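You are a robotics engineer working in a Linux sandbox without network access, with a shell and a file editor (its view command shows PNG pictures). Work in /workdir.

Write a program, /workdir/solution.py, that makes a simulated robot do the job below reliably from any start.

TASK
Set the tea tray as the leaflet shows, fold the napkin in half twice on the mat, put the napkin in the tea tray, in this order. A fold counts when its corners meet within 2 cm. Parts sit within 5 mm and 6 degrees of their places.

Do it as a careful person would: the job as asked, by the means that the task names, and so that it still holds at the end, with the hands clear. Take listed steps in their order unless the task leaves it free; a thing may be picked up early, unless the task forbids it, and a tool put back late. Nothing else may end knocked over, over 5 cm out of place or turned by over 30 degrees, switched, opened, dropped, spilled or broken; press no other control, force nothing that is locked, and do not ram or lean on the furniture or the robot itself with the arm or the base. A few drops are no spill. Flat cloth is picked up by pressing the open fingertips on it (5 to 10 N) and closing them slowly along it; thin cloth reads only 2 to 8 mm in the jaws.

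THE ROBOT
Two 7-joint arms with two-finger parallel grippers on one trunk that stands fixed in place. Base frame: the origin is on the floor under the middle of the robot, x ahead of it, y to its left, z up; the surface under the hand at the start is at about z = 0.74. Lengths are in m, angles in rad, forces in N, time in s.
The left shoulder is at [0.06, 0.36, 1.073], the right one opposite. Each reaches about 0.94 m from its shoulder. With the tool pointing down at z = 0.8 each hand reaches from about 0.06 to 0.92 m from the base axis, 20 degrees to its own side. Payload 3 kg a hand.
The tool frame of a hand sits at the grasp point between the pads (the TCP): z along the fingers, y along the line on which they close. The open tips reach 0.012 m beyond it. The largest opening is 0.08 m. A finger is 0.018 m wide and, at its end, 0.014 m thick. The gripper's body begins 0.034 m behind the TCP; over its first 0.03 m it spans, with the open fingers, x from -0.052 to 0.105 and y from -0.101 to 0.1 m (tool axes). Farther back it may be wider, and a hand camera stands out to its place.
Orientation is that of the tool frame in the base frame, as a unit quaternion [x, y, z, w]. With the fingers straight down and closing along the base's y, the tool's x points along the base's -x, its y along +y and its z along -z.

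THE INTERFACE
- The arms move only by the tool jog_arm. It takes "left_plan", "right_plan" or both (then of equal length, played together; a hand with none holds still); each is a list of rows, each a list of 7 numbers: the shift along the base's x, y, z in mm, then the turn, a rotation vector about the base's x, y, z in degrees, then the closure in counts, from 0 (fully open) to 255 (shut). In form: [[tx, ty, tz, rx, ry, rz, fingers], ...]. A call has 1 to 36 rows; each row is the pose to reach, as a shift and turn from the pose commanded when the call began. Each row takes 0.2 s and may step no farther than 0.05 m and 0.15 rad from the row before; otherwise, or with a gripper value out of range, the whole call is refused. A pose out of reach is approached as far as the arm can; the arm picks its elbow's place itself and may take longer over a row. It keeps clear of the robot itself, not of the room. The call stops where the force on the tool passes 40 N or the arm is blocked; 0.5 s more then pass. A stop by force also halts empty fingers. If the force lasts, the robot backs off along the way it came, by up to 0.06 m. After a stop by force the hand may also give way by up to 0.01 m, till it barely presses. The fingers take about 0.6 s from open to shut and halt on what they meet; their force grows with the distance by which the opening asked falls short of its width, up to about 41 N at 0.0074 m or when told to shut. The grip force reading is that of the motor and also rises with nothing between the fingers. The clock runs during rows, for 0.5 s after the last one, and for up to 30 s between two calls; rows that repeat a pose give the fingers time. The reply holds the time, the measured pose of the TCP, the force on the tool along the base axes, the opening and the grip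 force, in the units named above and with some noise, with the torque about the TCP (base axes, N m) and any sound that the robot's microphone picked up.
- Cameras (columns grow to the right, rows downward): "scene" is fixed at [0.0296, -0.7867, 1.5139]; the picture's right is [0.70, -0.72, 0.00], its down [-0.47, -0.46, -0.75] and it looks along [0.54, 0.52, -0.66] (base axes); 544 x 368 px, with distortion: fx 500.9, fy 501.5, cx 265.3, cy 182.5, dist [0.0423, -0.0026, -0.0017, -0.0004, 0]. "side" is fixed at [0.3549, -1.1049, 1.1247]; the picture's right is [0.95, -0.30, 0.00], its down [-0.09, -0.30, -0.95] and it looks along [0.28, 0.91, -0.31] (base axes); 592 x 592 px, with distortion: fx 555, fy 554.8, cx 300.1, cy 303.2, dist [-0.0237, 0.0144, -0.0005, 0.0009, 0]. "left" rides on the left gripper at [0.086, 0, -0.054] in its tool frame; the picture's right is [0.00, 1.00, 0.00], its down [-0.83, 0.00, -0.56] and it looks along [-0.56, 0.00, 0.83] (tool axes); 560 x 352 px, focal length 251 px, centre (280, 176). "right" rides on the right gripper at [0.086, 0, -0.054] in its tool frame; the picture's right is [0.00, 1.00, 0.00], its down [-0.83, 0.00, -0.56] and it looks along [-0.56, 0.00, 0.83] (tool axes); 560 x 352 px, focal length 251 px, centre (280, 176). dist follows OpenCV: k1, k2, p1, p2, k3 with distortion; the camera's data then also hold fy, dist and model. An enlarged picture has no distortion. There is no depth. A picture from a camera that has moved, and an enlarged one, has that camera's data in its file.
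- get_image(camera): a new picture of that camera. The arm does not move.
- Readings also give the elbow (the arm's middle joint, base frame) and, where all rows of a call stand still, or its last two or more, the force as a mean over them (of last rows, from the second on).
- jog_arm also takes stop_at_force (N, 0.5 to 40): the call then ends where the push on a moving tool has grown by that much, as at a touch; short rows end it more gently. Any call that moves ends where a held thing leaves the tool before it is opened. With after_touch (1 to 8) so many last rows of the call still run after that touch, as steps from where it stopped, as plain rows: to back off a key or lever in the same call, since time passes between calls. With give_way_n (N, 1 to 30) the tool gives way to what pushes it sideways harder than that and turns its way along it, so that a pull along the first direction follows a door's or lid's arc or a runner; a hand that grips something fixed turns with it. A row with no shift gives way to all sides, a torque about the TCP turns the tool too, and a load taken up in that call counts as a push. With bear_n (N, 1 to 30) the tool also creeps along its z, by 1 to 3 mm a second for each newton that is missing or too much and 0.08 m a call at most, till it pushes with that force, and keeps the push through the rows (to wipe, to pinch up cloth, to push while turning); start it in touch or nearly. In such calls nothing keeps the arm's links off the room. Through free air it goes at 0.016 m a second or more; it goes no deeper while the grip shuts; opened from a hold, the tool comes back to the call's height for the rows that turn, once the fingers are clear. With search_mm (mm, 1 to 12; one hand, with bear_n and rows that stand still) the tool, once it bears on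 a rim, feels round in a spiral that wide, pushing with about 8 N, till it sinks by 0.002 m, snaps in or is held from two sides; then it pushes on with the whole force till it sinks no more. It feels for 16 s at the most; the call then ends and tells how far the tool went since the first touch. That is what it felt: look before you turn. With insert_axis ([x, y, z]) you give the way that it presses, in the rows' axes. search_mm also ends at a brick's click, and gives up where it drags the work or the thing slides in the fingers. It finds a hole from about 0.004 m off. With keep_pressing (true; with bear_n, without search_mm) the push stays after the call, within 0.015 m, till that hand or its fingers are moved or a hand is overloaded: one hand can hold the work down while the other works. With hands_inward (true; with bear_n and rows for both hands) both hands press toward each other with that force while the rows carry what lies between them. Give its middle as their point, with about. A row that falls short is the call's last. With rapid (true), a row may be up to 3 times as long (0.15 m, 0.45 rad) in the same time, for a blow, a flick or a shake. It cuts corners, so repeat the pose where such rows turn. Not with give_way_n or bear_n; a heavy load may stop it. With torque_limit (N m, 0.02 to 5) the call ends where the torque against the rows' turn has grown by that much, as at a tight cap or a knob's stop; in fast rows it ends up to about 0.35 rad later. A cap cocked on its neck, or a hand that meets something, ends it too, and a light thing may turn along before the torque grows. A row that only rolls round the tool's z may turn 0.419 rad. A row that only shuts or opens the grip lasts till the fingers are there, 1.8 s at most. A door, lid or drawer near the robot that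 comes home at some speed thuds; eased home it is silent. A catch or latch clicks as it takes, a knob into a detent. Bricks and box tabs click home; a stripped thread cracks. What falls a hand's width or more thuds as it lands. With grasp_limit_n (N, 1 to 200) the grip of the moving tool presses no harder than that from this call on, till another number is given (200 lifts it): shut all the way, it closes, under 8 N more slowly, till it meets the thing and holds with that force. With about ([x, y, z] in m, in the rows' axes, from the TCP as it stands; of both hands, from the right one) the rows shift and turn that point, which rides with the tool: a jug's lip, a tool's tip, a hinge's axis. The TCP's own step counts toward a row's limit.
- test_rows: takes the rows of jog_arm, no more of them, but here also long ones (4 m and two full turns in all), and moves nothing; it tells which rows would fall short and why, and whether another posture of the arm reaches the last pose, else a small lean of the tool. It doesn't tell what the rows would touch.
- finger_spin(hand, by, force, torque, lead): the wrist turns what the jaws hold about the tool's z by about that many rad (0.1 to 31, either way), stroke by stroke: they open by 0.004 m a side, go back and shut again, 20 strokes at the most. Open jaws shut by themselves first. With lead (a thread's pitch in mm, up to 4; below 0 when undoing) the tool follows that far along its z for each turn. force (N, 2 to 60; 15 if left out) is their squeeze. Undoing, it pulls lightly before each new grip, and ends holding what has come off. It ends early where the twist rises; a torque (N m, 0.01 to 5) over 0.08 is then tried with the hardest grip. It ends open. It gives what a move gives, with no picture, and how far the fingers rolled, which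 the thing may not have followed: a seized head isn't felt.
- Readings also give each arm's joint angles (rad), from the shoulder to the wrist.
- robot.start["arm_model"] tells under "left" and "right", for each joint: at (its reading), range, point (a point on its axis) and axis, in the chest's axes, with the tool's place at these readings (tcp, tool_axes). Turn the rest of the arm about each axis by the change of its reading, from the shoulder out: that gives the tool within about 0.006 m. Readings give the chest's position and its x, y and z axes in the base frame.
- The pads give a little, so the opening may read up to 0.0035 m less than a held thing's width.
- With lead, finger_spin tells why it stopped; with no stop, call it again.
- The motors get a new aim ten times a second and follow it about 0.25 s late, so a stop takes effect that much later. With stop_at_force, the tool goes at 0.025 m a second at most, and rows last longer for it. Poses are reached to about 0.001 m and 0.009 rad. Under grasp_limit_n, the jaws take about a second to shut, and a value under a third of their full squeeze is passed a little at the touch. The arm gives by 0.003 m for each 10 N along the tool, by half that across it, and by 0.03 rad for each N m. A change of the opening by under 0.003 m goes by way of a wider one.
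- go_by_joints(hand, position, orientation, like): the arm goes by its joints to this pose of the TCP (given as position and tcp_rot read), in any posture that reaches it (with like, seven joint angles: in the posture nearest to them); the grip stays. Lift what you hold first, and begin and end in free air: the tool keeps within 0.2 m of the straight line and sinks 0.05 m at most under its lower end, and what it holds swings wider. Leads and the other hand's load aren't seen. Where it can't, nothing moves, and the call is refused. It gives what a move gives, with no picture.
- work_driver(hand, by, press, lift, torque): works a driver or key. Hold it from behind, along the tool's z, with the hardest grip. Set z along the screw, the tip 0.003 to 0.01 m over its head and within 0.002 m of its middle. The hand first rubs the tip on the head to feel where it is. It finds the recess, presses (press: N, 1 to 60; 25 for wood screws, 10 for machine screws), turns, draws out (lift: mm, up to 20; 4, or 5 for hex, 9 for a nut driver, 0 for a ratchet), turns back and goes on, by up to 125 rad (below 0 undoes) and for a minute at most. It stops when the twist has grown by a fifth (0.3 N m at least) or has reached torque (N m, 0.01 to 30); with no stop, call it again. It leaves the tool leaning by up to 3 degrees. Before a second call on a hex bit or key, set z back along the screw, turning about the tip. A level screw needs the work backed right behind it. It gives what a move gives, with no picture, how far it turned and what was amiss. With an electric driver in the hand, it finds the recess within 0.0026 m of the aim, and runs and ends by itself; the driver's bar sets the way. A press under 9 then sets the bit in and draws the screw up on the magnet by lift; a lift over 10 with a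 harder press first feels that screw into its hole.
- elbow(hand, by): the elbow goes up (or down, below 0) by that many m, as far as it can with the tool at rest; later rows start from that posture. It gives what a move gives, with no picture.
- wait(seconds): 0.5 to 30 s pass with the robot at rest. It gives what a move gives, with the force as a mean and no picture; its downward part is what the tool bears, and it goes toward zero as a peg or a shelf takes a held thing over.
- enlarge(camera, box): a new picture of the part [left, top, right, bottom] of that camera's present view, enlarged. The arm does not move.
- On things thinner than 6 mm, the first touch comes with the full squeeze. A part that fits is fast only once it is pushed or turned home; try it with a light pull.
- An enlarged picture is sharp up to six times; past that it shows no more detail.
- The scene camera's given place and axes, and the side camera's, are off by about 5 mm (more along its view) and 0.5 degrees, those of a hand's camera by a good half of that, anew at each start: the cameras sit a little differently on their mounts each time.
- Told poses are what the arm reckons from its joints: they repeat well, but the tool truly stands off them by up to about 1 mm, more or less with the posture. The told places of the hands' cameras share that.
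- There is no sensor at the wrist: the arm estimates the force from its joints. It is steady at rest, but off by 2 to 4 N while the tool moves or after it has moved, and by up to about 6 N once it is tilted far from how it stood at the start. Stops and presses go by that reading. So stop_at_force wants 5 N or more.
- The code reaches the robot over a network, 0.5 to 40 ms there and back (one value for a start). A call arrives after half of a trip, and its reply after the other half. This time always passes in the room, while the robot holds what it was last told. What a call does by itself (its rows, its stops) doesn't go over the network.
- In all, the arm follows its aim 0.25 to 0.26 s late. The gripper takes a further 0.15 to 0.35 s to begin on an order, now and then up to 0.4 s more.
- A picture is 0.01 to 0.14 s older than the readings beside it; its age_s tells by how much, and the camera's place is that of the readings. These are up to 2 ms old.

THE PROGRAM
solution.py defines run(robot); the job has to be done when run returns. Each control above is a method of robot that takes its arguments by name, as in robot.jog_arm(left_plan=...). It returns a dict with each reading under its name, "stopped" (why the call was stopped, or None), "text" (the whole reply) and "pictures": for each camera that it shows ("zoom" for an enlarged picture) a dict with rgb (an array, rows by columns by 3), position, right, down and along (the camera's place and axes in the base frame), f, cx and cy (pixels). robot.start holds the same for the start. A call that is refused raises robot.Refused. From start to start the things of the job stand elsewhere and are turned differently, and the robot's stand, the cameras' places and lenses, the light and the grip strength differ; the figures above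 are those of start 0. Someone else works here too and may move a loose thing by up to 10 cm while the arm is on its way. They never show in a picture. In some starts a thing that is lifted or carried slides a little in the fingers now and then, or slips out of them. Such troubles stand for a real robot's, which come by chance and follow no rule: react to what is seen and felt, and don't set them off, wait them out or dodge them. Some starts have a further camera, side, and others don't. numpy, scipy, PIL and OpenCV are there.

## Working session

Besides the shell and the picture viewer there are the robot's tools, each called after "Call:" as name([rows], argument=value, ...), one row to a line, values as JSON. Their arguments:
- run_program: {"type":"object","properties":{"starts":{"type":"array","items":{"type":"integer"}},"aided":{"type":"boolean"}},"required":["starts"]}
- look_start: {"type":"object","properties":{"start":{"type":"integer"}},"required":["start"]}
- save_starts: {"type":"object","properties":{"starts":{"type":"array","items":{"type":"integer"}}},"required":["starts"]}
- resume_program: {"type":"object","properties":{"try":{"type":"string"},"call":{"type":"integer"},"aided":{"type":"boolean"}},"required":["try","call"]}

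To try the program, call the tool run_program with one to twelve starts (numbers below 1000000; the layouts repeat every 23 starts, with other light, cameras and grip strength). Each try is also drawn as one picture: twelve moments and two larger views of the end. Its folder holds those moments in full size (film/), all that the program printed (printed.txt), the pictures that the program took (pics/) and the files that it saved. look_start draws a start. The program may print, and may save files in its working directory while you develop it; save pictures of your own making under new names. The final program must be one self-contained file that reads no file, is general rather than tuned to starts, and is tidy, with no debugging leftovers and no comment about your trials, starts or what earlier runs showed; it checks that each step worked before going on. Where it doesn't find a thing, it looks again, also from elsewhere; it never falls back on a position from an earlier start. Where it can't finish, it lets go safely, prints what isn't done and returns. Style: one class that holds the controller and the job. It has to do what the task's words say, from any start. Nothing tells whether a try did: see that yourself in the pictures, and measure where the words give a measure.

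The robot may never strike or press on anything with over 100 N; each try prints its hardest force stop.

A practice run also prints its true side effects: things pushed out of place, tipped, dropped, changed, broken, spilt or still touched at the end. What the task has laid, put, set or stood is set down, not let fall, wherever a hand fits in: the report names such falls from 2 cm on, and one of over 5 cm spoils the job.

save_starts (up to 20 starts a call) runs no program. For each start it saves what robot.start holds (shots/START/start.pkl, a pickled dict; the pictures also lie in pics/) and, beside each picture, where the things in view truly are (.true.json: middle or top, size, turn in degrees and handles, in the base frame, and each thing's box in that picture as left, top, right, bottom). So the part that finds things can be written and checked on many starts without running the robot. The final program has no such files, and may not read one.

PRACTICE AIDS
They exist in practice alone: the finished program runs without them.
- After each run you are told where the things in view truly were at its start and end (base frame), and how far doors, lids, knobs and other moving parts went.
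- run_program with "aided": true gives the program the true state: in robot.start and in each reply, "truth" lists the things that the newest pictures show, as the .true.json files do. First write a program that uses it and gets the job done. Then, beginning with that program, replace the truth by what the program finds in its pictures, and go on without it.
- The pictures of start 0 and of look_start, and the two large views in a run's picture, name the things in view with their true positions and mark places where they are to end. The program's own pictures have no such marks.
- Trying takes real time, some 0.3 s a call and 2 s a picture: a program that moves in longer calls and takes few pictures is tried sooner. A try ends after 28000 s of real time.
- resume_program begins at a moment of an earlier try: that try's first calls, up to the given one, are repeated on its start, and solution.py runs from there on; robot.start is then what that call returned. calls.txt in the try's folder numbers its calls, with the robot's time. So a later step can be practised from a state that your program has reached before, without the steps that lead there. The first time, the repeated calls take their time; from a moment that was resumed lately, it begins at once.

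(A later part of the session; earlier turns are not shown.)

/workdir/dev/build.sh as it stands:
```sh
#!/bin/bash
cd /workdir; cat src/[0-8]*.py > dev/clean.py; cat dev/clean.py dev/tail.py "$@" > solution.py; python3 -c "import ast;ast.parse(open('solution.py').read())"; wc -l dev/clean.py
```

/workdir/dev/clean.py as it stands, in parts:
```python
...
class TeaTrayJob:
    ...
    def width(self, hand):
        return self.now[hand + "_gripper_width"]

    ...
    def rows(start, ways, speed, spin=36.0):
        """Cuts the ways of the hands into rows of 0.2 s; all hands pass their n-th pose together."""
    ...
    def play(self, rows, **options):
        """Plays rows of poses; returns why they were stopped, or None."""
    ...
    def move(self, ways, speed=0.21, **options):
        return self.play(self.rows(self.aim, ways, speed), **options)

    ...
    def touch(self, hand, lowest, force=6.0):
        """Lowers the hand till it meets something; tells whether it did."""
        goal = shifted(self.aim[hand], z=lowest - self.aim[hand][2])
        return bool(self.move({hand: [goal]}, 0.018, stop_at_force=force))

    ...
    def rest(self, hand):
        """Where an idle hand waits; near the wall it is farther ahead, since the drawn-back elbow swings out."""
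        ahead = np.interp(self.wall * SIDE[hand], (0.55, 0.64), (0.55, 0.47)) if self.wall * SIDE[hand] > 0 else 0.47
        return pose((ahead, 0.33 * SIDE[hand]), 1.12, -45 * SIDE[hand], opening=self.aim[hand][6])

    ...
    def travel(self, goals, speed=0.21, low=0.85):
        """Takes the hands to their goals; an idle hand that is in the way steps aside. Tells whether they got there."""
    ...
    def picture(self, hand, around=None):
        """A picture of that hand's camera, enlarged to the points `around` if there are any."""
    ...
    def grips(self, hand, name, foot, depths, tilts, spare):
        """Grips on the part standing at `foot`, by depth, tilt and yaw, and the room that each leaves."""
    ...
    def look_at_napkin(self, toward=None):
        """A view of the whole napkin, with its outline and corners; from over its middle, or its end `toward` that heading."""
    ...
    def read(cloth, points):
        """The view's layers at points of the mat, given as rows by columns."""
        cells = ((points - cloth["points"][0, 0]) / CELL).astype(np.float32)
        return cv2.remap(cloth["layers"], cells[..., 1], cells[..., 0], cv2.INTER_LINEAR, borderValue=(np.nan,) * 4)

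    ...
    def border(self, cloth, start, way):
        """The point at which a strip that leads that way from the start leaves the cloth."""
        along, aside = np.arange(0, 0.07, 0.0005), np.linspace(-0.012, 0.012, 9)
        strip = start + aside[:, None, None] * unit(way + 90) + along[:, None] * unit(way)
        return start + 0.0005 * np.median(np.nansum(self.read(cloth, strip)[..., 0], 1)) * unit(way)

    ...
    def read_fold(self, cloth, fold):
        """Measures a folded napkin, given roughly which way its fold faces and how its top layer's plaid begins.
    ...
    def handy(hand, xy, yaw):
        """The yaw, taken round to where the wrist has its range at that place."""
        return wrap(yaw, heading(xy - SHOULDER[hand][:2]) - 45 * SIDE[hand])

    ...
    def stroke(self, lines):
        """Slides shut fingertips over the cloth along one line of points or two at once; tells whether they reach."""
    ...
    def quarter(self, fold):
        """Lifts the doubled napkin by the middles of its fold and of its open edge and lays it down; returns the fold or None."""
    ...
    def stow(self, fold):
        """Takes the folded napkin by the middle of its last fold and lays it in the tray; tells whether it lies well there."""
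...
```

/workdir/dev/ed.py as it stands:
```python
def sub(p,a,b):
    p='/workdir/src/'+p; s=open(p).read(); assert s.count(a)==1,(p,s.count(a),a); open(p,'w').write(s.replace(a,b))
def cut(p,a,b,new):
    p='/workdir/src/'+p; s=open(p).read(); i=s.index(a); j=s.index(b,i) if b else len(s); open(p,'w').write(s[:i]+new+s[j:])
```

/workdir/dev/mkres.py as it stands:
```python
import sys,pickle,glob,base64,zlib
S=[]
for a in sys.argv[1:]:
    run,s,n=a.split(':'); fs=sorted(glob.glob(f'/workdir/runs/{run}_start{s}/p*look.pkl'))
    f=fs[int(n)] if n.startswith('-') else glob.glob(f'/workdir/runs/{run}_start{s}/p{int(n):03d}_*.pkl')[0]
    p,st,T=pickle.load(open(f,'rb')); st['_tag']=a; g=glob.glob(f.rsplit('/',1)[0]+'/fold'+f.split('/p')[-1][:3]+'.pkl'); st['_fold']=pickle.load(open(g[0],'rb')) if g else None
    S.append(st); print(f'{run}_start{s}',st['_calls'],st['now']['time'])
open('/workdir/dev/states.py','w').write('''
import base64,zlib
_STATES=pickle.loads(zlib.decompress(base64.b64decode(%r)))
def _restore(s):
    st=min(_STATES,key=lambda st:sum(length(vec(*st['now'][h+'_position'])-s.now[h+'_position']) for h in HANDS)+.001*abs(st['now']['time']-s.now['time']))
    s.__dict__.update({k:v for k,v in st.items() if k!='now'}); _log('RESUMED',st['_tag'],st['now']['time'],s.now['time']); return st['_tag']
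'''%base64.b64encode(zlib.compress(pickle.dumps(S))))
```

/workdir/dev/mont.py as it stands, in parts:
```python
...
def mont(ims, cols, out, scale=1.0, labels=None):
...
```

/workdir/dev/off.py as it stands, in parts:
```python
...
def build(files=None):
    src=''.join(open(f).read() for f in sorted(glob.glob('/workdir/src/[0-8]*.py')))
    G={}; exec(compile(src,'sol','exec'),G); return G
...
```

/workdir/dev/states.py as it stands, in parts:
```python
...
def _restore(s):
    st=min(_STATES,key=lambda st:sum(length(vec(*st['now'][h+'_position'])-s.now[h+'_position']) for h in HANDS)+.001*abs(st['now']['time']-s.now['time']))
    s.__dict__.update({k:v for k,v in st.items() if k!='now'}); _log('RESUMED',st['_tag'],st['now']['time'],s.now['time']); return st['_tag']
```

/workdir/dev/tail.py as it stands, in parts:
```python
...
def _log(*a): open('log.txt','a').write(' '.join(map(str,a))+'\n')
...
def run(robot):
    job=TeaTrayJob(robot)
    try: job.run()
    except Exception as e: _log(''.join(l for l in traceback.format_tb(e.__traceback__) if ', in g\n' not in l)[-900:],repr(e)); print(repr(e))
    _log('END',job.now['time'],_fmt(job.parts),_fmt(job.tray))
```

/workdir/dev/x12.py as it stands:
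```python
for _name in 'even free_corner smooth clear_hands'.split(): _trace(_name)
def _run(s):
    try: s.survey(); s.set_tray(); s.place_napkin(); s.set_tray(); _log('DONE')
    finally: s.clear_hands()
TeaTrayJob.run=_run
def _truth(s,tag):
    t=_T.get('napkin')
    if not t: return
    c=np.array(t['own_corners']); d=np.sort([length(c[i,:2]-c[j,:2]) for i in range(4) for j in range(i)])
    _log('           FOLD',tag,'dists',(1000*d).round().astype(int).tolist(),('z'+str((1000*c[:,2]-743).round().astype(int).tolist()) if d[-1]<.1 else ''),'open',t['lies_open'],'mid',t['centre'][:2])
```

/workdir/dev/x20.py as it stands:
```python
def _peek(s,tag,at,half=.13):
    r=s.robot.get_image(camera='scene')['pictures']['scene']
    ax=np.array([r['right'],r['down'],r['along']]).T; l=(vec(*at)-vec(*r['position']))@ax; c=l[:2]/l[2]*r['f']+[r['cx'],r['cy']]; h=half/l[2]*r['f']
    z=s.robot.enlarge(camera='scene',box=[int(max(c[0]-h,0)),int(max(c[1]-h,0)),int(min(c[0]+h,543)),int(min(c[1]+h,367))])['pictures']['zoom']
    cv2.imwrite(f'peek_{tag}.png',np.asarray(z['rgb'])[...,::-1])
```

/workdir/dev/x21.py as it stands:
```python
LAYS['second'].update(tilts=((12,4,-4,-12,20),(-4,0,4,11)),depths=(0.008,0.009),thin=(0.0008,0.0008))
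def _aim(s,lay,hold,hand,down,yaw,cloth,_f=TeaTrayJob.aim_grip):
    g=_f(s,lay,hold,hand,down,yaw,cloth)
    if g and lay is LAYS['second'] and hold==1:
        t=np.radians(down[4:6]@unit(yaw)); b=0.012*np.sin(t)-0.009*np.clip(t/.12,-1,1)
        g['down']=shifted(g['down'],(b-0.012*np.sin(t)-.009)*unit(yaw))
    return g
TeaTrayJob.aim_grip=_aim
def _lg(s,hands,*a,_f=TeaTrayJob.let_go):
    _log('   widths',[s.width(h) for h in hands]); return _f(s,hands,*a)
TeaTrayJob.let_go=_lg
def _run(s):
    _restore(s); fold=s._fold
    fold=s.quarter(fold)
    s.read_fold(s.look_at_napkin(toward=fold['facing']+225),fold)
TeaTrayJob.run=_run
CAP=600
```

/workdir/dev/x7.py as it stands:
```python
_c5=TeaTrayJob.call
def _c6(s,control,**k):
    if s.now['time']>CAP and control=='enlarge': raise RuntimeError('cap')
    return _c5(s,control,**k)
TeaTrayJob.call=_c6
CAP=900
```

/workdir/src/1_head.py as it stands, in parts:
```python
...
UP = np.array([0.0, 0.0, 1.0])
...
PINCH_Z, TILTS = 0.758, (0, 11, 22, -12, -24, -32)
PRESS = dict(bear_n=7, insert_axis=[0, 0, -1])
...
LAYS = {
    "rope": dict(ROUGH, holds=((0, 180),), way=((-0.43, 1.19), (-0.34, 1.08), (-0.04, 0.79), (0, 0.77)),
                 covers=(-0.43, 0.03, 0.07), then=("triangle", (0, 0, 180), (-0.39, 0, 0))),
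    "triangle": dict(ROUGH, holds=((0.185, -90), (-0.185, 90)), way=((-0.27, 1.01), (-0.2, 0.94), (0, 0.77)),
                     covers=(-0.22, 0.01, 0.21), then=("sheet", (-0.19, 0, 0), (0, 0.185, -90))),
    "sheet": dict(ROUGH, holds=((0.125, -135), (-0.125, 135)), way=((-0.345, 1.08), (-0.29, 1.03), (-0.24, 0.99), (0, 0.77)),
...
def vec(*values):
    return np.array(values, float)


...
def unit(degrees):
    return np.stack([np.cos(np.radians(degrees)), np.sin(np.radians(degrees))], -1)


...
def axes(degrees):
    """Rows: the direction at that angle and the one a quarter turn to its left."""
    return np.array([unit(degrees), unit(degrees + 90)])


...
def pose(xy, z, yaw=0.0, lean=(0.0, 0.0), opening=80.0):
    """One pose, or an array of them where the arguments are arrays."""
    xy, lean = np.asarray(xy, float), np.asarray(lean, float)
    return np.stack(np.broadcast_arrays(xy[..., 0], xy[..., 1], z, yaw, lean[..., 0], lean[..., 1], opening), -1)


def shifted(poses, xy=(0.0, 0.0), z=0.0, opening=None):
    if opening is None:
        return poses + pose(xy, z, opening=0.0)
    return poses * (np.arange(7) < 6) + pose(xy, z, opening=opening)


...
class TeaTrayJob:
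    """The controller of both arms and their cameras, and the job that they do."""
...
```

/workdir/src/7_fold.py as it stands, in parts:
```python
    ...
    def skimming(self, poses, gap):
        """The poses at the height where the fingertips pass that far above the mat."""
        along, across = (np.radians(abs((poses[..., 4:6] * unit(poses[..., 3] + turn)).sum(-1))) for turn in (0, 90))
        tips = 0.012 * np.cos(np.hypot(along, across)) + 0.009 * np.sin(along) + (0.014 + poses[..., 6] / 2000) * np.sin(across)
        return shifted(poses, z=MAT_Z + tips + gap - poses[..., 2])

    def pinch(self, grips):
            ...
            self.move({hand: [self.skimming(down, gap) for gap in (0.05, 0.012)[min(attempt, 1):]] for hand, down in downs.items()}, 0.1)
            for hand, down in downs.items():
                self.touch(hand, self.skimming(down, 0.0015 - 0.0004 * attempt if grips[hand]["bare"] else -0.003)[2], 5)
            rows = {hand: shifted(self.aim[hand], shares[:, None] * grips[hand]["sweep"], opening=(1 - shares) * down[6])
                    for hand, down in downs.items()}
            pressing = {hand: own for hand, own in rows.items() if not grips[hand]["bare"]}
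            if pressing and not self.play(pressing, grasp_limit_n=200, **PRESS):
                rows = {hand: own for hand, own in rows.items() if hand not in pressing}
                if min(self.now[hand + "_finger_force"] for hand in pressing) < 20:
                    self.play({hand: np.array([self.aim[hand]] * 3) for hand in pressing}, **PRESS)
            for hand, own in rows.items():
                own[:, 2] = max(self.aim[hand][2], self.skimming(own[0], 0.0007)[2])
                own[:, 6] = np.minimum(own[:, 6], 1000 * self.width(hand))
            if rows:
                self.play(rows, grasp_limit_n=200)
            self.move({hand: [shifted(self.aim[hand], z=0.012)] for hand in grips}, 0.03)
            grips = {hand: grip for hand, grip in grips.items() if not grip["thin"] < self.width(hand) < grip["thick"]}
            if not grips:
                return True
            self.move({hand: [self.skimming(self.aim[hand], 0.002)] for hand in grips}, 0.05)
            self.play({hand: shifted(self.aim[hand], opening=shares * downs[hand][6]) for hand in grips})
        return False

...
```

Call:
resume_program(try="062_start3", call=88, aided=true)

```text
start 3: the program ran to its end; ended at 206 s after 3 calls; force stops 0; side effects: none; picture: runs/081_start3/film.png
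truly, at the start (base frame, m): tea tray middle [0.44, -0.398, 0.751], turned 165.0 degrees; tea caddy middle [0.376, 0.415, 0.776], turned 141.0 degrees; sugar tin middle [0.282, 0.432, 0.767], turned -170.0 degrees; milk powder tin middle [0.479, 0.425, 0.765], turned -119.0 degrees; enamel cup middle [0.625, 0.362, 0.771], turned 33.0 degrees; napkin middle [0.421, 0.071, 0.76], its own corners [[0.376, 0.168, 0.772], [0.395, 0.063, 0.744], [0.468, 0.043, 0.774], [0.491, 0.142, 0.744]], 24% lying open; tea tray top [0.477, -0.408, 0.746], turned 165.0 degrees; tea tray leaflet middle [0.74, 0.064, 0.873], turned -95.0 degrees
truly, at the end (base frame, m): tea tray middle [0.44, -0.398, 0.751], turned 165.0 degrees; tea caddy middle [0.376, 0.415, 0.776], turned 141.0 degrees; sugar tin middle [0.282, 0.432, 0.767], turned -170.0 degrees; milk powder tin middle [0.479, 0.425, 0.765], turned -119.0 degrees; enamel cup middle [0.625, 0.362, 0.771], turned 33.0 degrees; napkin middle [0.444, 0.158, 0.745], its own corners [[0.367, 0.0, 0.744], [0.385, 0.011, 0.743], [0.368, 0.325, 0.744], [0.373, 0.323, 0.745]], 50% lying open; mat top [0.42, 0.095, 0.743], turned -90.0 degrees; tea tray top [0.477, -0.408, 0.746], turned 165.0 degrees; tea tray leaflet middle [0.74, 0.064, 0.873], turned -95.0 degrees
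TypeError("'NoneType' object is not subscriptable")
```

```bash
cd /workdir; r=$(ls runs | tail -1); echo $r; grep -E 'PLAN|^ +\. |READ|FOLD|widths|Error' runs/$r/log.txt | sed -E 's/ +/ /g; s/0\./\./g' | cut -c1-200
```

```text
081_start3
 FOLD dists [5, 21, 312, 314, 323, 325] open .5 mid [.444, .158]
 READ [[-1, 1], [-9, 0], [0, -2]] w [3, 6] [.99 .98] true [[[-2, 2], [3, 0]], [[2, 6], [20, 17]]]
 NOPLAN second 1
 TypeError("'NoneType' object is not subscriptable")
```

```bash
cd /workdir/dev; sed -i "s/_log('END',job.now\['time'\],/_log('END',job.now['time'],'cpu',round(_time.process_time(),1),/" tail.py; python3 mkres.py 080:24:53 080:42:59 080:26:67 062:3:22; cd ..; dev/build.sh dev/c1.py dev/x12.py dev/x7.py dev/states.py dev/x20.py dev/x21.py; sed -i 's/^CAP=600/CAP=2000/' dev/x21.py solution.py
```

```text
080_start24 252 496.6
080_start42 292 560.5
080_start26 284 535.9
062_start3 88 203.2
1790 dev/clean.py
```

Call:
resume_program(try="080_start24", call=252, aided=true)

```text
start 24: the program ran to its end; ended at 665 s after 76 calls; force stops 1, the hardest at 40 N; side effects: none; picture: runs/082_start24/film.png
truly, at the start (base frame, m): tea tray middle [0.684, 0.455, 0.751], turned -78.0 degrees; tea caddy middle [0.867, -0.374, 0.776], turned -127.0 degrees; sugar tin middle [0.778, -0.447, 0.767], turned 17.0 degrees; milk powder tin middle [0.691, -0.345, 0.765], turned 46.0 degrees; enamel cup middle [0.565, -0.432, 0.771], turned 130.0 degrees; napkin middle [0.728, -0.033, 0.761], its own corners [[0.774, -0.114, 0.745], [0.736, -0.01, 0.744], [0.603, 0.085, 0.745], [0.727, -0.104, 0.744]], 29% lying open; mat top [0.73, -0.045, 0.743], turned 90.0 degrees; tea tray top [0.676, 0.492, 0.746], turned -78.0 degrees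; tea tray leaflet middle [0.378, 0.017, 0.873], turned 91.0 degrees
truly, at the end (base frame, m): tea tray middle [0.684, 0.455, 0.751], turned -78.0 degrees; tea caddy middle [0.804, 0.37, 0.782], turned -127.0 degrees; sugar tin middle [0.738, 0.357, 0.773], turned 47.0 degrees; milk powder tin middle [0.677, 0.344, 0.771], turned 48.0 degrees; enamel cup middle [0.611, 0.33, 0.777], turned 153.0 degrees; napkin middle [0.678, 0.0, 0.747], its own corners [[0.617, 0.167, 0.744], [0.841, -0.071, 0.748], [0.837, -0.072, 0.75], [0.619, 0.159, 0.745]], 46% lying open; mat top [0.73, -0.045, 0.743], turned 90.0 degrees; tea tray top [0.676, 0.492, 0.746], turned -78.0 degrees; tea tray leaflet middle [0.378, 0.017, 0.873], turned 91.0 degrees
TypeError("'NoneType' object is not subscriptable")
```

```bash
cd /workdir; cat > dev/last.sh <<'E'
#!/bin/bash
r=$(ls /workdir/runs | tail -${1:-1} | head -1); echo $r; grep -E 'PLAN|^ +\. |READ|FOLD|widths|Error|END|NOTE| stroke \[' /workdir/runs/$r/log.txt | grep -v ' touch$' | sed -E 's/ +/ /g; s/0\./\./g; s/^(END \S+ cpu \S+).*/\1/' | cut -c1-200
E
chmod +x dev/last.sh; dev/last.sh
```

```text
082_start24
 FOLD dists [4, 6, 324, 327, 330, 334] open .51 mid [.685, .009]
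 READ [[-1, 2], [-8, 2], [0, -1]] w [2, -1] [.97 .98] true [[[1, 5], [1, -1]], [[1, 2], [-1, 5]]]
 PLAN second cost 1.61 site [.5932, .1047, 18.117] r [ .64 -.043] 45>90 t12 L30 l [.74 .058] -135>-90 t11 L11
 . l[.7506, .0666, .7561] F[-1.6, 2.8, 7.3] w.0 g17.6 r[.6445, -.0387, .7586] F[.5, 1.4, 7.0] w.0059 g2.9 
 . l[.7506, .0666, .7561] F[-.6, 2.4, 5.4] w.0 g17.7 r[.6445, -.0387, .7586] F[.3, 1.4, 7.3] w.0059 g2.5 
 . l[.7508, .0655, .756] F[-.8, -.7, 6.7] w.0 g12.8 
 . l[.7508, .0655, .756] F[-.9, -.8, 6.8] w.0 g13.1 
 . l[.7506, .0668, .7561] F[-.9, .8, -.7] w.0144 g.2 stopped in row 7 (left hand): the force on the tool passed its limit at 40 N (the readings are from after the stop); the commanded pose is now the 
 . l[.75, .0662, .7569] F[-.5, -.1, -1.8] w.0 g12.8 
 widths [.002, .0519]
 FOLD dists [8, 9, 317, 324, 325, 332] open .49 mid [.685, .006]
 READ [[-3, 5], [-7, 1], [-6, -4]] w [-8, -15] [.97 .99] true [[[-3, 6], [0, -1]], [[-6, -4], [-3, 4]]]
 576.7 #284 stroke [[[[.669, -.012], [.6639, -.0171]]]] 
 . r[.6636, -.0164, .7574] F[5.6, 2.0, 4.1] w.0 g17.0 
 FOLD dists [9, 9, 315, 323, 323, 332] open .49 mid [.684, .005]
 READ [[-3, 6], [-17, 3], [-7, -3]] w [-2, -15] [.97 .98] true [[[-1, 8], [1, -1]], [[-4, -3], [-1, 5]]]
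 589.7 #291 stroke [[[[.7163, .0379], [.7223, .0437]]]] 
 . l[.7221, .0424, .7562] F[-4.1, -.5, 5.0] w.0 g17.3 
 FOLD dists [4, 6, 323, 327, 328, 332] open .49 mid [.685, .006]
 READ [[-3, 2], [-9, -1], [-5, -3]] w [-4, -14] [.95 .98] true [[[-2, 4], [1, -2]], [[-3, 0], [-1, 4]]]
 PLAN second cost .37 site [.6159, .0642, 165.117] r [ .64 -.048] 45>75 t12 L12 l [.742 .058] -135>-105 t11 L22
 . l[.7509, .0669, .7561] F[-1.7, 2.6, 6.7] w.0 g16.8 r[.6463, -.0406, .7592] F[3.0, 1.3, 7.0] w.0039 g7.6 
 . l[.751, .0669, .7561] F[-5.7, 4.3, 9.3] w.0 g17.4 r[.6463, -.0406, .7592] F[2.8, 1.3, 7.1] w.0039 g7.6 
 . l[.751, .0658, .7561] F[-2.6, 3.3, 6.3] w.0 g15.3 
 . l[.751, .0658, .7561] F[-2.7, 3.2, 6.5] w.0 g15.2 
 . l[.7517, .0655, .7559] F[-1.9, 1.6, 5.7] w.0 g17.6 
 . l[.7517, .0655, .7559] F[-2.9, 2.3, 7.5] w.0 g17.1 
 widths [.0023, .0519]
 FOLD dists [4, 8, 318, 320, 325, 327] open .46 mid [.678, .0]
 READ none
 TypeError("'NoneType' object is not subscriptable")
END 665.3 cpu 4.9
```

```bash
cd /workdir/dev; cat > x21.py <<'E'
LAYS['second'].update(thin=(0.0008,0.0008))
def _draw(s,rows,_f=TeaTrayJob.draw):
    n=len(rows['left']); _log('   widths',[s.width(h) for h in rows]); k=np.argmax(rows['left'][:,2]>.85); m=np.argmax(rows['left'][:,2])
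    s.play({h:o[:k] for h,o in rows.items()}); at=(s.aim['left'][:3]+s.aim['right'][:3])/2-.06*UP; _peek(s,'a',at,.16)
    h=list(rows)[1]; cv2.imwrite('peek_b.png',s.picture(h)['rgb'][...,::-1])
    s.play({h:o[k:n-22] for h,o in rows.items()}); at=(s.aim['left'][:3]+s.aim['right'][:3])/2-.08*UP; _peek(s,'c',at,.16)
    r=_f(s,{h:o[n-22:] for h,o in rows.items()}); _peek(s,'d',s.aim[h][:3],.16); return r
TeaTrayJob.draw=_draw
def _run(s):
    _restore(s); fold=s.read_fold(s.look_at_napkin(),s._fold); fr=axes(fold['facing'])
    a=fold['tops'][1]+vec(.1,0)@fr; s.stroke([(a,a+vec(.009,0)@fr)])
    s.trim=lambda f:False
    fold=s.quarter(fold)
    s.read_fold(s.look_at_napkin(toward=fold['facing']+225),fold)
TeaTrayJob.run=_run
CAP=600
E
cat > pk.py <<'E'
import sys,glob,cv2,os
from pv import mont
r=sorted(glob.glob('/workdir/runs/*'))[-1]
fs=sorted(glob.glob(r+'/peek_*.png')); H=int(sys.argv[2]) if len(sys.argv)>2 else 330
ims=[cv2.imread(f) for f in fs]; ims=[cv2.resize(i,(i.shape[1]*H//i.shape[0],H)) for i in ims]
ims=[i[:,max((i.shape[1]-H*5//4)//2,0):][:,:H*5//4] for i in ims]
mont(ims,int(sys.argv[1]),'/workdir/dev/a.png',1,[os.path.basename(f)[5:-4] for f in fs])
E
cd ..; dev/build.sh dev/c1.py dev/x12.py dev/x7.py dev/states.py dev/x20.py dev/x21.py
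```

```text
1790 dev/clean.py
```

Call:
resume_program(try="080_start24", call=252, aided=true)

```text
start 24: the program ran to its end; ended at 510 s after 9 calls; force stops 0; side effects: none; picture: runs/083_start24/film.png
truly, at the start (base frame, m): tea tray middle [0.684, 0.455, 0.751], turned -78.0 degrees; tea caddy middle [0.867, -0.374, 0.776], turned -127.0 degrees; sugar tin middle [0.778, -0.447, 0.767], turned 17.0 degrees; milk powder tin middle [0.691, -0.345, 0.765], turned 46.0 degrees; enamel cup middle [0.565, -0.432, 0.771], turned 130.0 degrees; napkin middle [0.728, -0.033, 0.761], its own corners [[0.774, -0.114, 0.745], [0.736, -0.01, 0.744], [0.603, 0.085, 0.745], [0.727, -0.104, 0.744]], 29% lying open; mat top [0.73, -0.045, 0.743], turned 90.0 degrees; tea tray top [0.676, 0.492, 0.746], turned -78.0 degrees; tea tray leaflet middle [0.378, 0.017, 0.873], turned 91.0 degrees
truly, at the end (base frame, m): tea tray middle [0.684, 0.455, 0.751], turned -78.0 degrees; tea caddy middle [0.804, 0.37, 0.782], turned -127.0 degrees; sugar tin middle [0.738, 0.357, 0.773], turned 47.0 degrees; milk powder tin middle [0.677, 0.344, 0.771], turned 48.0 degrees; enamel cup middle [0.611, 0.33, 0.777], turned 153.0 degrees; napkin middle [0.684, 0.008, 0.745], its own corners [[0.621, 0.179, 0.744], [0.859, -0.054, 0.753], [0.852, -0.05, 0.753], [0.624, 0.174, 0.745]], 51% lying open; mat top [0.73, -0.045, 0.743], turned 90.0 degrees; tea tray top [0.676, 0.492, 0.746], turned -78.0 degrees; tea tray leaflet middle [0.378, 0.017, 0.873], turned 91.0 degrees
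AttributeError("Can't get local object '_run.<locals>.<lambda>'")
```

```bash
cd /workdir; dev/last.sh; cd dev; python3 pk.py 4
```

```text
083_start24
 FOLD dists [4, 6, 324, 327, 330, 334] open .51 mid [.685, .009]
 READ [[-1, 2], [-7, 1], [0, -1]] w [2, -1] [.98 .98] true [[[1, 5], [2, -1]], [[1, 2], [-1, 5]]]
 497.6 #254 stroke [[[[.6663, -.0081], [.66, -.0145]]]] 
 . r[.6621, -.0134, .7573] F[5.2, 5.5, 6.0] w.0 g17.5 
 506.0 #259 quarter [{facing:-134.7611, begins:[.011, .0], long:.3300, tops:[[.8571, -.0498], [.7367, .0629], [.6206, .1808]], gaps:[[-.0012, .0022], [-.0073, .0011], [-.0001, -.0011]], widths:[.0023,
 AttributeError("Can't get local object '_run.<locals>.<lambda>'")
END 509.5 cpu 1.2Traceback (most recent call last):
  File "/workdir/dev/pk.py", line 7, in <module>
    mont(ims,int(sys.argv[1]),'/workdir/dev/a.png',1,[os.path.basename(f)[5:-4] for f in fs])
    ~~~~^^^^^^^^^^^^^^^^^^^^^^^^^^^^^^^^^^^^^^^^^^^^^^^^^^^^^^^^^^^^^^^^^^^^^^^^^^^^^^^^^^^^^
  File "/workdir/dev/mont.py", line 5, in mont
    h=max(i.shape[0] for i in ims); w=max(i.shape[1] for i in ims)
ValueError: max() iterable argument is empty
```

View /workdir/dev/a.png

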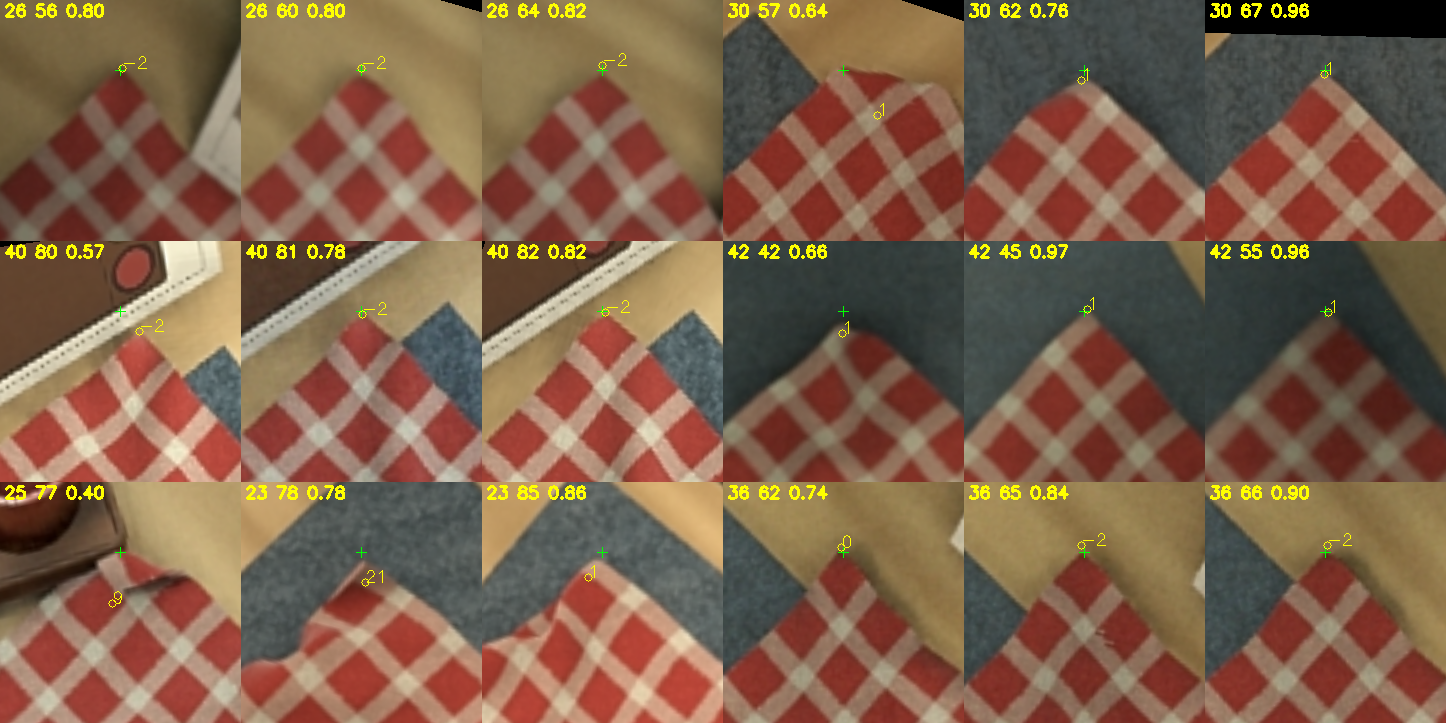

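```bash
cd /workdir; sed -i 's/    s.trim=lambda f:False/    TeaTrayJob.trim=lambda s,f:False/' dev/x21.py; cat > dev/b.sh <<'E'
#!/bin/bash
cd /workdir; dev/build.sh dev/c1.py dev/x12.py dev/x7.py dev/states.py dev/x20.py dev/$1.py >/dev/null; rm -f dev/a.png; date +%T
E
chmod +x dev/b.sh; dev/b.sh x21
```

```text
06:49:04
```

Call:
resume_program(try="080_start24", call=252, aided=true)

```text
start 24: the program ran to its end; ended at 552 s after 33 calls; force stops 0; side effects: none; picture: runs/084_start24/film.png
truly, at the start (base frame, m): tea tray middle [0.684, 0.455, 0.751], turned -78.0 degrees; tea caddy middle [0.867, -0.374, 0.776], turned -127.0 degrees; sugar tin middle [0.778, -0.447, 0.767], turned 17.0 degrees; milk powder tin middle [0.691, -0.345, 0.765], turned 46.0 degrees; enamel cup middle [0.565, -0.432, 0.771], turned 130.0 degrees; napkin middle [0.728, -0.033, 0.761], its own corners [[0.774, -0.114, 0.745], [0.736, -0.01, 0.744], [0.603, 0.085, 0.745], [0.727, -0.104, 0.744]], 29% lying open; mat top [0.73, -0.045, 0.743], turned 90.0 degrees; tea tray top [0.676, 0.492, 0.746], turned -78.0 degrees; tea tray leaflet middle [0.378, 0.017, 0.873], turned 91.0 degrees
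truly, at the end (base frame, m): tea tray middle [0.684, 0.455, 0.751], turned -78.0 degrees; tea caddy middle [0.804, 0.37, 0.782], turned -127.0 degrees; sugar tin middle [0.738, 0.357, 0.773], turned 47.0 degrees; milk powder tin middle [0.677, 0.344, 0.771], turned 48.0 degrees; enamel cup middle [0.611, 0.33, 0.777], turned 153.0 degrees; napkin middle [0.655, 0.01, 0.749], its own corners [[0.756, 0.068, 0.747], [0.76, 0.071, 0.755], [0.745, 0.023, 0.774], [0.735, 0.05, 0.744]], 26% lying open; mat top [0.73, -0.045, 0.743], turned 90.0 degrees; tea tray top [0.676, 0.492, 0.746], turned -78.0 degrees
[ WARN:0@96.716] global loadsave.cpp:1063 imwrite_ Unsupported depth image for selected encoder is fallbacked to CV_8U.
```

```bash
cd /workdir; dev/last.sh; cd dev; python3 pk.py 4
```

```text
084_start24
 FOLD dists [4, 6, 324, 327, 330, 334] open .51 mid [.685, .009]
 READ [[-2, 3], [-8, 2], [-1, -1]] w [4, -2] [.98 .98] true [[[1, 5], [1, -1]], [[1, 2], [-1, 5]]]
 497.6 #254 stroke [[[[.6656, -.0078], [.6593, -.0142]]]] 
 . r[.6601, -.0129, .7572] F[5.4, 4.7, 4.5] w.0 g17.0 
 506.0 #259 quarter [{facing:-134.9170, begins:[.011, .0], long:.3300, tops:[[.8568, -.0499], [.7362, .063], [.6204, .1807]], gaps:[[-.0023, .0033], [-.0078, .0025], [-.0012, -.0008]], widths:[.0036, 
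 FOLD dists [6, 9, 318, 324, 327, 333] open .51 mid [.684, .008]
 READ [[-4, 7], [-15, 3], [-6, -4]] w [0, -11] [.96 .98] true [[[-1, 8], [1, -2]], [[-4, -1], [-1, 4]]]
 PLAN second cost .06 site [.5959, .0342, 165.117] r [ .642 -.045] 44>75 t12 L12 l [.741 .058] -136>-105 t16 L21
 . l[.7422, .0564, .758] F[-3.5, .1, 8.0] w.002 g21.8 r[.6483, -.0398, .7587] F[.3, -.3, 5.6] w.0066 g3.0 
 . l[.7422, .0564, .758] F[-3.3, -.3, 8.2] w.002 g21.8 r[.6484, -.0397, .7586] F[-1.1, -.6, 8.3] w.0066 g3.0 
 widths [.002, .002]
 FOLD dists [5, 28, 29, 33, 46, 50] z[4, 12, 31, 1] open .26 mid [.655, .01]
 READ [[-10, -5], [-24, -14], [-1, -9]] w [-36, 9] [.89 .98] true [[], [[1, -6], [-2, -10], [0, 40], [17, 17]]]
END 551.8 cpu 2.8
```

View /workdir/dev/a.png

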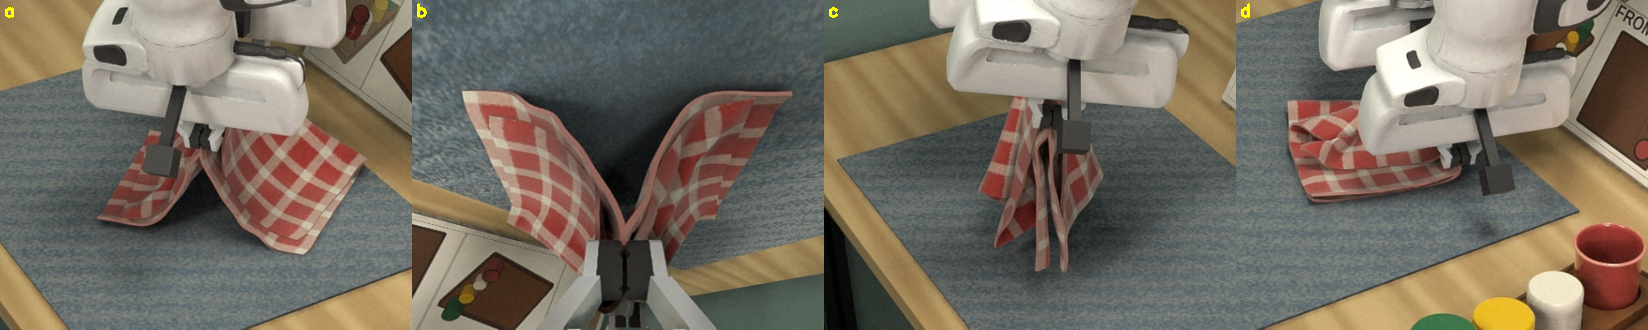

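```bash
cd /workdir/dev; python3 - <<'E'
from ed import *
sub('7_fold.py','''                if min(self.now[hand + "_finger_force"] for hand in pressing) < 20:
                    self.play({hand: np.array([self.aim[hand]] * 3) for hand in pressing}, **PRESS)
''','')
sub('7_fold.py','''                self.play(rows, grasp_limit_n=200)
''','''                self.play(rows, grasp_limit_n=200)
            if min(self.now[hand + "_finger_force"] for hand in grips) < 25:
                self.play({hand: np.array([shifted(self.aim[hand], z=0.0012, opening=0)] * 2) for hand in grips}, grasp_limit_n=200)
''')
E
cat > x21.py <<'E'
LAYS['second'].update(thin=(0.0008,0.0008))
def _shot(s,h,tag): 
    z=s.robot.enlarge(camera=h,box=[160,110,400,300])['pictures']['zoom']; cv2.imwrite(f'peek_{tag}.png',np.asarray(z['rgb'])[...,::-1])
def _draw(s,rows,_f=TeaTrayJob.draw):
    n=len(rows['left']); _log('   widths',[s.width(h) for h in rows]); k=np.argmax(rows['left'][:,2]>.85); h=list(rows)[1]
    s.play({h:o[:k] for h,o in rows.items()}); _shot(s,h,'d')
    s.play({h:o[k:n-22] for h,o in rows.items()}); at=(s.aim['left'][:3]+s.aim['right'][:3])/2-.08*UP; _peek(s,'e',at,.16)
    return _f(s,{h:o[n-22:] for h,o in rows.items()})
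TeaTrayJob.draw=_draw
def _pinch(s,grips,_f=TeaTrayJob.pinch):
    r=_f(s,grips); h=list(grips)[1]; _shot(s,h,'a'); d=grips[h]['down']; inward=unit(d[3])
    s.move({g:[shifted(s.aim[g],z=-.011)] for g in grips},.05)
    s.play({h:np.array([shifted(s.aim[h],opening=14)]*2)})
    up=shifted(s.aim[h],z=.022); over=shifted(up,.009*inward,opening=30); over[4:6]=8*inward
    s.move({h:[up,over]},.1); _shot(s,h,'b')
    s.touch(h,s.skimming(over,.003)[2],5)
    s.play({h:np.array([shifted(s.aim[h],opening=o) for o in (22,14,6,0,0)])},grasp_limit_n=200)
    s.move({g:[shifted(s.aim[g],z=.011)] for g in grips},.03); _shot(s,h,'c')
    return r
TeaTrayJob.pinch=_pinch
def _run(s):
    _restore(s); fold=s.quarter(s._fold)
    s.read_fold(s.look_at_napkin(toward=fold['facing']+225),fold); _peek(s,'f',[*s.napkin.mean(0),.75],.14)
TeaTrayJob.run=_run
CAP=600
E
./b.sh x21
```

```text
06:53:23
```

Call:
resume_program(try="080_start24", call=252, aided=true)

```text
start 24: the program ran to its end; ended at 548 s after 33 calls; force stops 0; side effects: none; picture: runs/085_start24/film.png
truly, at the start (base frame, m): tea tray middle [0.684, 0.455, 0.751], turned -78.0 degrees; tea caddy middle [0.867, -0.374, 0.776], turned -127.0 degrees; sugar tin middle [0.778, -0.447, 0.767], turned 17.0 degrees; milk powder tin middle [0.691, -0.345, 0.765], turned 46.0 degrees; enamel cup middle [0.565, -0.432, 0.771], turned 130.0 degrees; napkin middle [0.728, -0.033, 0.761], its own corners [[0.774, -0.114, 0.745], [0.736, -0.01, 0.744], [0.603, 0.085, 0.745], [0.727, -0.104, 0.744]], 29% lying open; mat top [0.73, -0.045, 0.743], turned 90.0 degrees; tea tray top [0.676, 0.492, 0.746], turned -78.0 degrees; tea tray leaflet middle [0.378, 0.017, 0.873], turned 91.0 degrees
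truly, at the end (base frame, m): tea tray middle [0.684, 0.455, 0.751], turned -78.0 degrees; tea caddy middle [0.804, 0.37, 0.782], turned -127.0 degrees; sugar tin middle [0.738, 0.357, 0.773], turned 47.0 degrees; milk powder tin middle [0.677, 0.344, 0.771], turned 48.0 degrees; enamel cup middle [0.611, 0.33, 0.777], turned 153.0 degrees; napkin middle [0.662, 0.018, 0.748], its own corners [[0.754, 0.078, 0.746], [0.761, 0.076, 0.748], [0.759, 0.074, 0.752], [0.746, 0.069, 0.744]], 25% lying open; mat top [0.73, -0.045, 0.743], turned 90.0 degrees; tea tray top [0.676, 0.492, 0.746], turned -78.0 degrees
```

```bash
cd /workdir; dev/last.sh; cd dev; python3 pk.py 3 300
```

```text
085_start24
 FOLD dists [4, 6, 324, 327, 330, 334] open .51 mid [.685, .009]
 READ [[-1, 2], [-7, 1], [0, -1]] w [2, -1] [.98 .98] true [[[1, 5], [2, -1]], [[1, 2], [-1, 5]]]
 PLAN second cost .06 site [.5959, .0342, 165.117] r [ .64 -.043] 45>75 t12 L12 l [.74 .058] -135>-105 t16 L21
 . l[.7423, .0565, .7577] F[-2.6, .0, 6.6] w.007 g2.2 r[.6452, -.0377, .7587] F[-.4, .9, 8.2] w.002 g19.8 
 . l[.7424, .0565, .7577] F[-3.5, .5, 5.6] w.007 g2.8 r[.6452, -.0377, .7587] F[.1, 1.1, 6.6] w.002 g19.8 
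 . l[.7357, .0503, .7594] F[.4, -1.0, 1.8] w.0031 g21.3 
 widths [.002, .0031]
 FOLD dists [3, 6, 7, 12, 14, 17] z[3, 5, 9, 1] open .25 mid [.662, .018]
 READ [[-3, 0], [-3, -2], [-1, -2]] w [-4, 9] [.93 .98] true [[], [[5, -4], [-3, -3], [-1, -1], [10, 7]]]
END 547.4 cpu 2.6
```

View /workdir/dev/a.png

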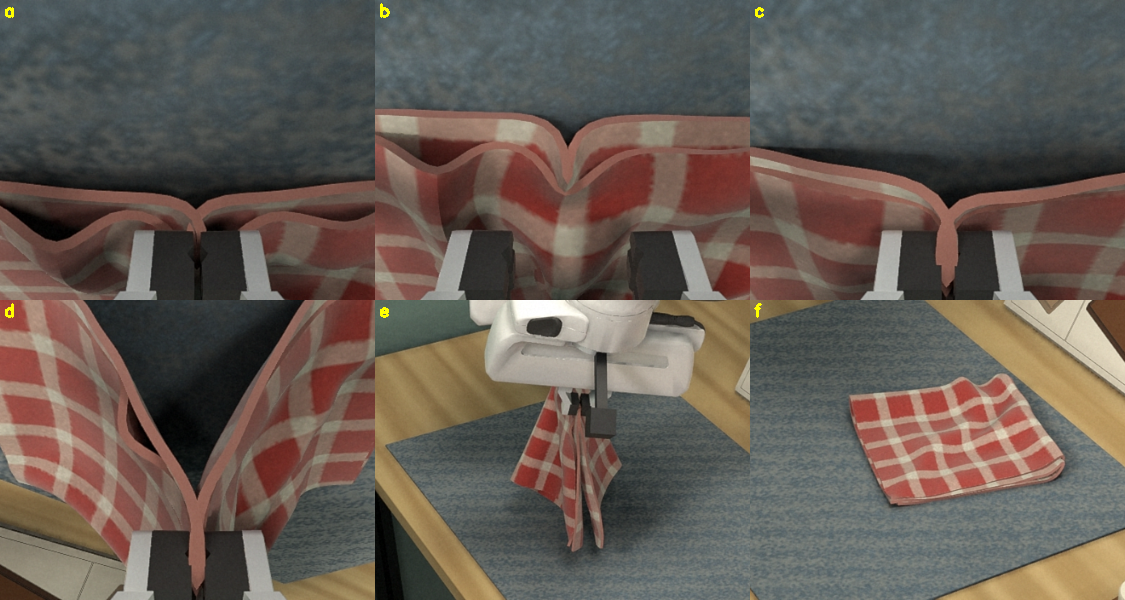

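```bash
cd /workdir/dev; ls ../runs/085_start24/*.pkl; tail -2 ../runs/085_start24/calls.txt | cut -c1-150; python3 - <<'E'
import re
s=open('mkres.py').read()
print(s.count("st['_calls']"))
E
cat >> x20.py <<'E'
def _shot(s,h,tag): 
    z=s.robot.enlarge(camera=h,box=[160,110,400,300])['pictures']['zoom']; cv2.imwrite(f'peek_{tag}.png',np.asarray(z['rgb'])[...,::-1]); _log('   NOTE',tag,'w',s.width(h),'g',s.now[h+'_finger_force'],'z',s.now[h+'_position'][2],s.now[h+'_force'])
E
python3 mkres.py 080:24:53 085:24:-1; grep -n enlarge ../runs/085_start24/calls.txt | tail -3 | cut -c1-120
```

```text
../runs/085_start24/fold001.pkl
../runs/085_start24/fold004.pkl
../runs/085_start24/p001_quarter_look.pkl
../runs/085_start24/p002_quarter_lay.pkl
../runs/085_start24/p003_quarter_lay.pkl
../runs/085_start24/p004_look.pkl
284 547.7 s get_image
285 547.7 s enlarge
1
080_start24 252 496.6
085_start24 277 547.4
278:278 536.4 s enlarge
283:283 547.4 s enlarge
285:285 547.7 s enlarge
```

```bash
cd /workdir/dev; cat > x22.py <<'E'
def _run(s):
    _restore(s); fold=s.read_fold(s.look_at_napkin(toward=s._fold['facing']+225),s._fold)
    cloth,facing=fold['cloth'],fold['facing']; inward=-unit(facing); h='left'
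    nose=s.border(cloth,fold['tops'][::2].mean(0)+.125*unit(facing),facing)
    down=pose(nose+.007*inward,PINCH_Z,s.handy(h,nose,facing+90),(0,0),44)
    s.travel({h:shifted(down,z=.06),'right':s.rest('right')}); s.move({h:[s.skimming(down,.012)]},.1); _shot(s,h,'a')
    s.touch(h,s.skimming(down,-.003)[2],5); _shot(s,h,'b')
    for k,t in enumerate('cdef'):
        sh=vec(.5,1,1); s.play({h:shifted(s.aim[h],sh[:,None]*.0055*inward,opening=44-11*(k+sh))},grasp_limit_n=200,**PRESS); _shot(s,h,t)
    s.move({h:[shifted(s.aim[h],z=.012)]},.03); _shot(s,h,'g')
    s.move({h:[shifted(s.aim[h],z=.05)]},.05); _shot(s,h,'h')
TeaTrayJob.run=_run
CAP=6000
E
./b.sh x22
```

```text
06:58:23
```

Call:
resume_program(try="085_start24", call=283, aided=true)

```text
start 24: the program ran to its end; ended at 562 s after 19 calls; force stops 0; side effects: tray napkin is still touched; picture: runs/086_start24/film.png
truly, at the start (base frame, m): tea tray middle [0.684, 0.455, 0.751], turned -78.0 degrees; tea caddy middle [0.867, -0.374, 0.776], turned -127.0 degrees; sugar tin middle [0.778, -0.447, 0.767], turned 17.0 degrees; milk powder tin middle [0.691, -0.345, 0.765], turned 46.0 degrees; enamel cup middle [0.565, -0.432, 0.771], turned 130.0 degrees; napkin middle [0.728, -0.033, 0.761], its own corners [[0.774, -0.114, 0.745], [0.736, -0.01, 0.744], [0.603, 0.085, 0.745], [0.727, -0.104, 0.744]], 29% lying open; mat top [0.73, -0.045, 0.743], turned 90.0 degrees; tea tray top [0.676, 0.492, 0.746], turned -78.0 degrees; tea tray leaflet middle [0.378, 0.017, 0.873], turned 91.0 degrees
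truly, at the end (base frame, m): tea tray middle [0.684, 0.455, 0.751], turned -78.0 degrees; tea caddy middle [0.804, 0.37, 0.782], turned -127.0 degrees; sugar tin middle [0.738, 0.357, 0.773], turned 47.0 degrees; milk powder tin middle [0.677, 0.344, 0.771], turned 48.0 degrees; enamel cup middle [0.611, 0.33, 0.777], turned 153.0 degrees; napkin middle [0.66, 0.023, 0.766], its own corners [[0.742, 0.087, 0.746], [0.749, 0.086, 0.748], [0.747, 0.085, 0.752], [0.736, 0.077, 0.744]], 21% lying open; mat top [0.73, -0.045, 0.743], turned 90.0 degrees; tea tray top [0.676, 0.492, 0.746], turned -78.0 degrees; tea tray leaflet middle [0.378, 0.017, 0.873], turned 91.0 degrees
```

```bash
cd /workdir; dev/last.sh | grep -v '^ \. '; cd dev; python3 pk.py 4 280
```

```text
086_start24
 FOLD dists [3, 6, 7, 12, 14, 17] z[3, 5, 9, 1] open .25 mid [.662, .018]
 READ [[-3, 0], [-3, -2], [-1, -2]] w [-4, 9] [.93 .98] true [[], [[5, -4], [-3, -3], [-1, -1], [10, 7]]]
 NOTE a w .0441 g .1 z .7673 [-1.5, 2.3, .7]
 NOTE b w .0441 g .1 z .7573 [-2.1, 1.5, 1.1]
 NOTE c w .0328 g .0 z .7568 [-4.1, 2.6, 5.5]
 NOTE d w .0211 g .1 z .7566 [-5.8, 2.8, 6.3]
 NOTE e w .0133 g 4.6 z .757 [-6.1, 1.3, 8.0]
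 NOTE f w .0039 g 4.6 z .7569 [-7.0, 2.2, 8.9]
 NOTE g w .002 g 21.8 z .765 [-1.3, 1.2, -.5]
 NOTE h w .002 g 22.5 z .815 [.7, .3, -1.5]
END 562.3 cpu 1.2
```

View /workdir/dev/a.png

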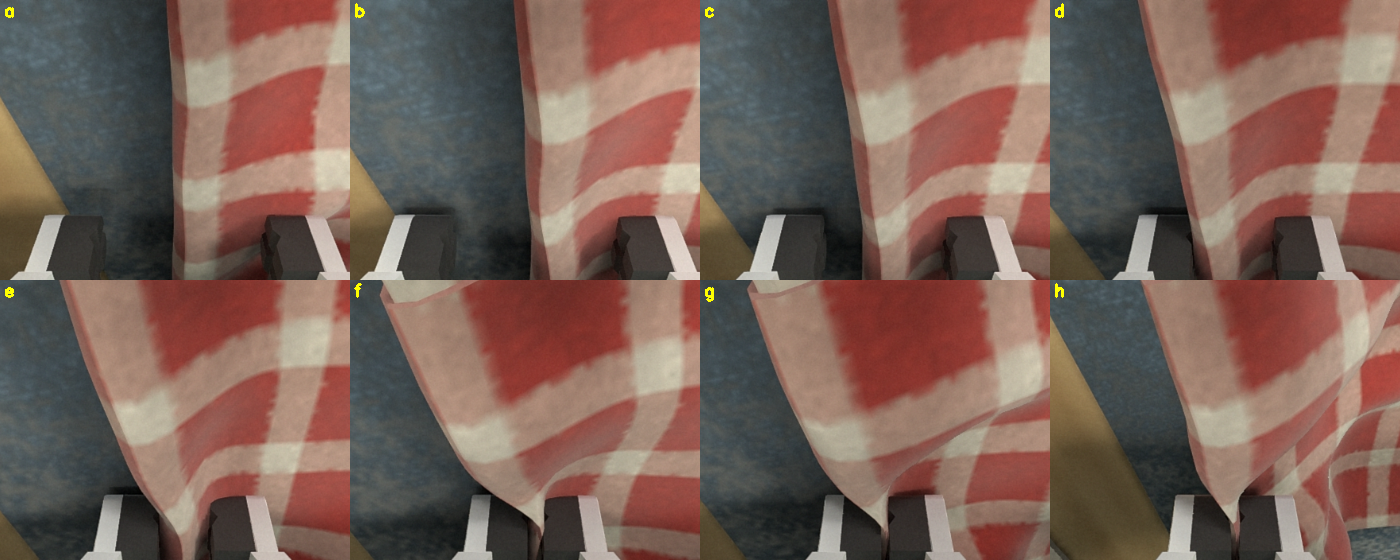

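```bash
cd /workdir/dev; python3 - <<'E'
from ed import *
sub('7_fold.py','''            if min(self.now[hand + "_finger_force"] for hand in grips) < 25:
                self.play({hand: np.array([shifted(self.aim[hand], z=0.0012, opening=0)] * 2) for hand in grips}, grasp_limit_n=200)
            self.move({hand: [shifted(self.aim[hand], z=0.012)] for hand in grips}, 0.03)
''','''            self.play({hand: shifted(self.aim[hand], z=vec(1, 1, 1, 1, 2, 3, 4) * 0.0035) for hand in grips})
''')
E
cat > x22.py <<'E'
LAYS['carry'].update(thin=(0.0008,))
def _draw(s,rows,_f=TeaTrayJob.draw):
    h=list(rows)[0]; _shot(s,h,'a'); m=np.argmax(rows[h][:,2]>1.0)
    s.play({h:rows[h][:m]}); _peek(s,'b',s.aim[h][:3]-.08*UP,.16); n=len(rows[h])-16
    s.play({h:rows[h][m:n]}); _peek(s,'c',s.aim[h][:3]-.08*UP,.16)
    return _f(s,{h:rows[h][n:]})
TeaTrayJob.draw=_draw
def _run(s):
    _restore(s); fold=s.read_fold(s.look_at_napkin(toward=s._fold['facing']+225),s._fold)
    TeaTrayJob.even=lambda s,f:s.read_fold(s.look_at_napkin(toward=f['facing']+225),f)
    s.stow(fold); _peek(s,'d',[*s.napkin.mean(0),.75],.14)
TeaTrayJob.run=_run
CAP=6000
E
./b.sh x22
```

```text
07:05:30
```

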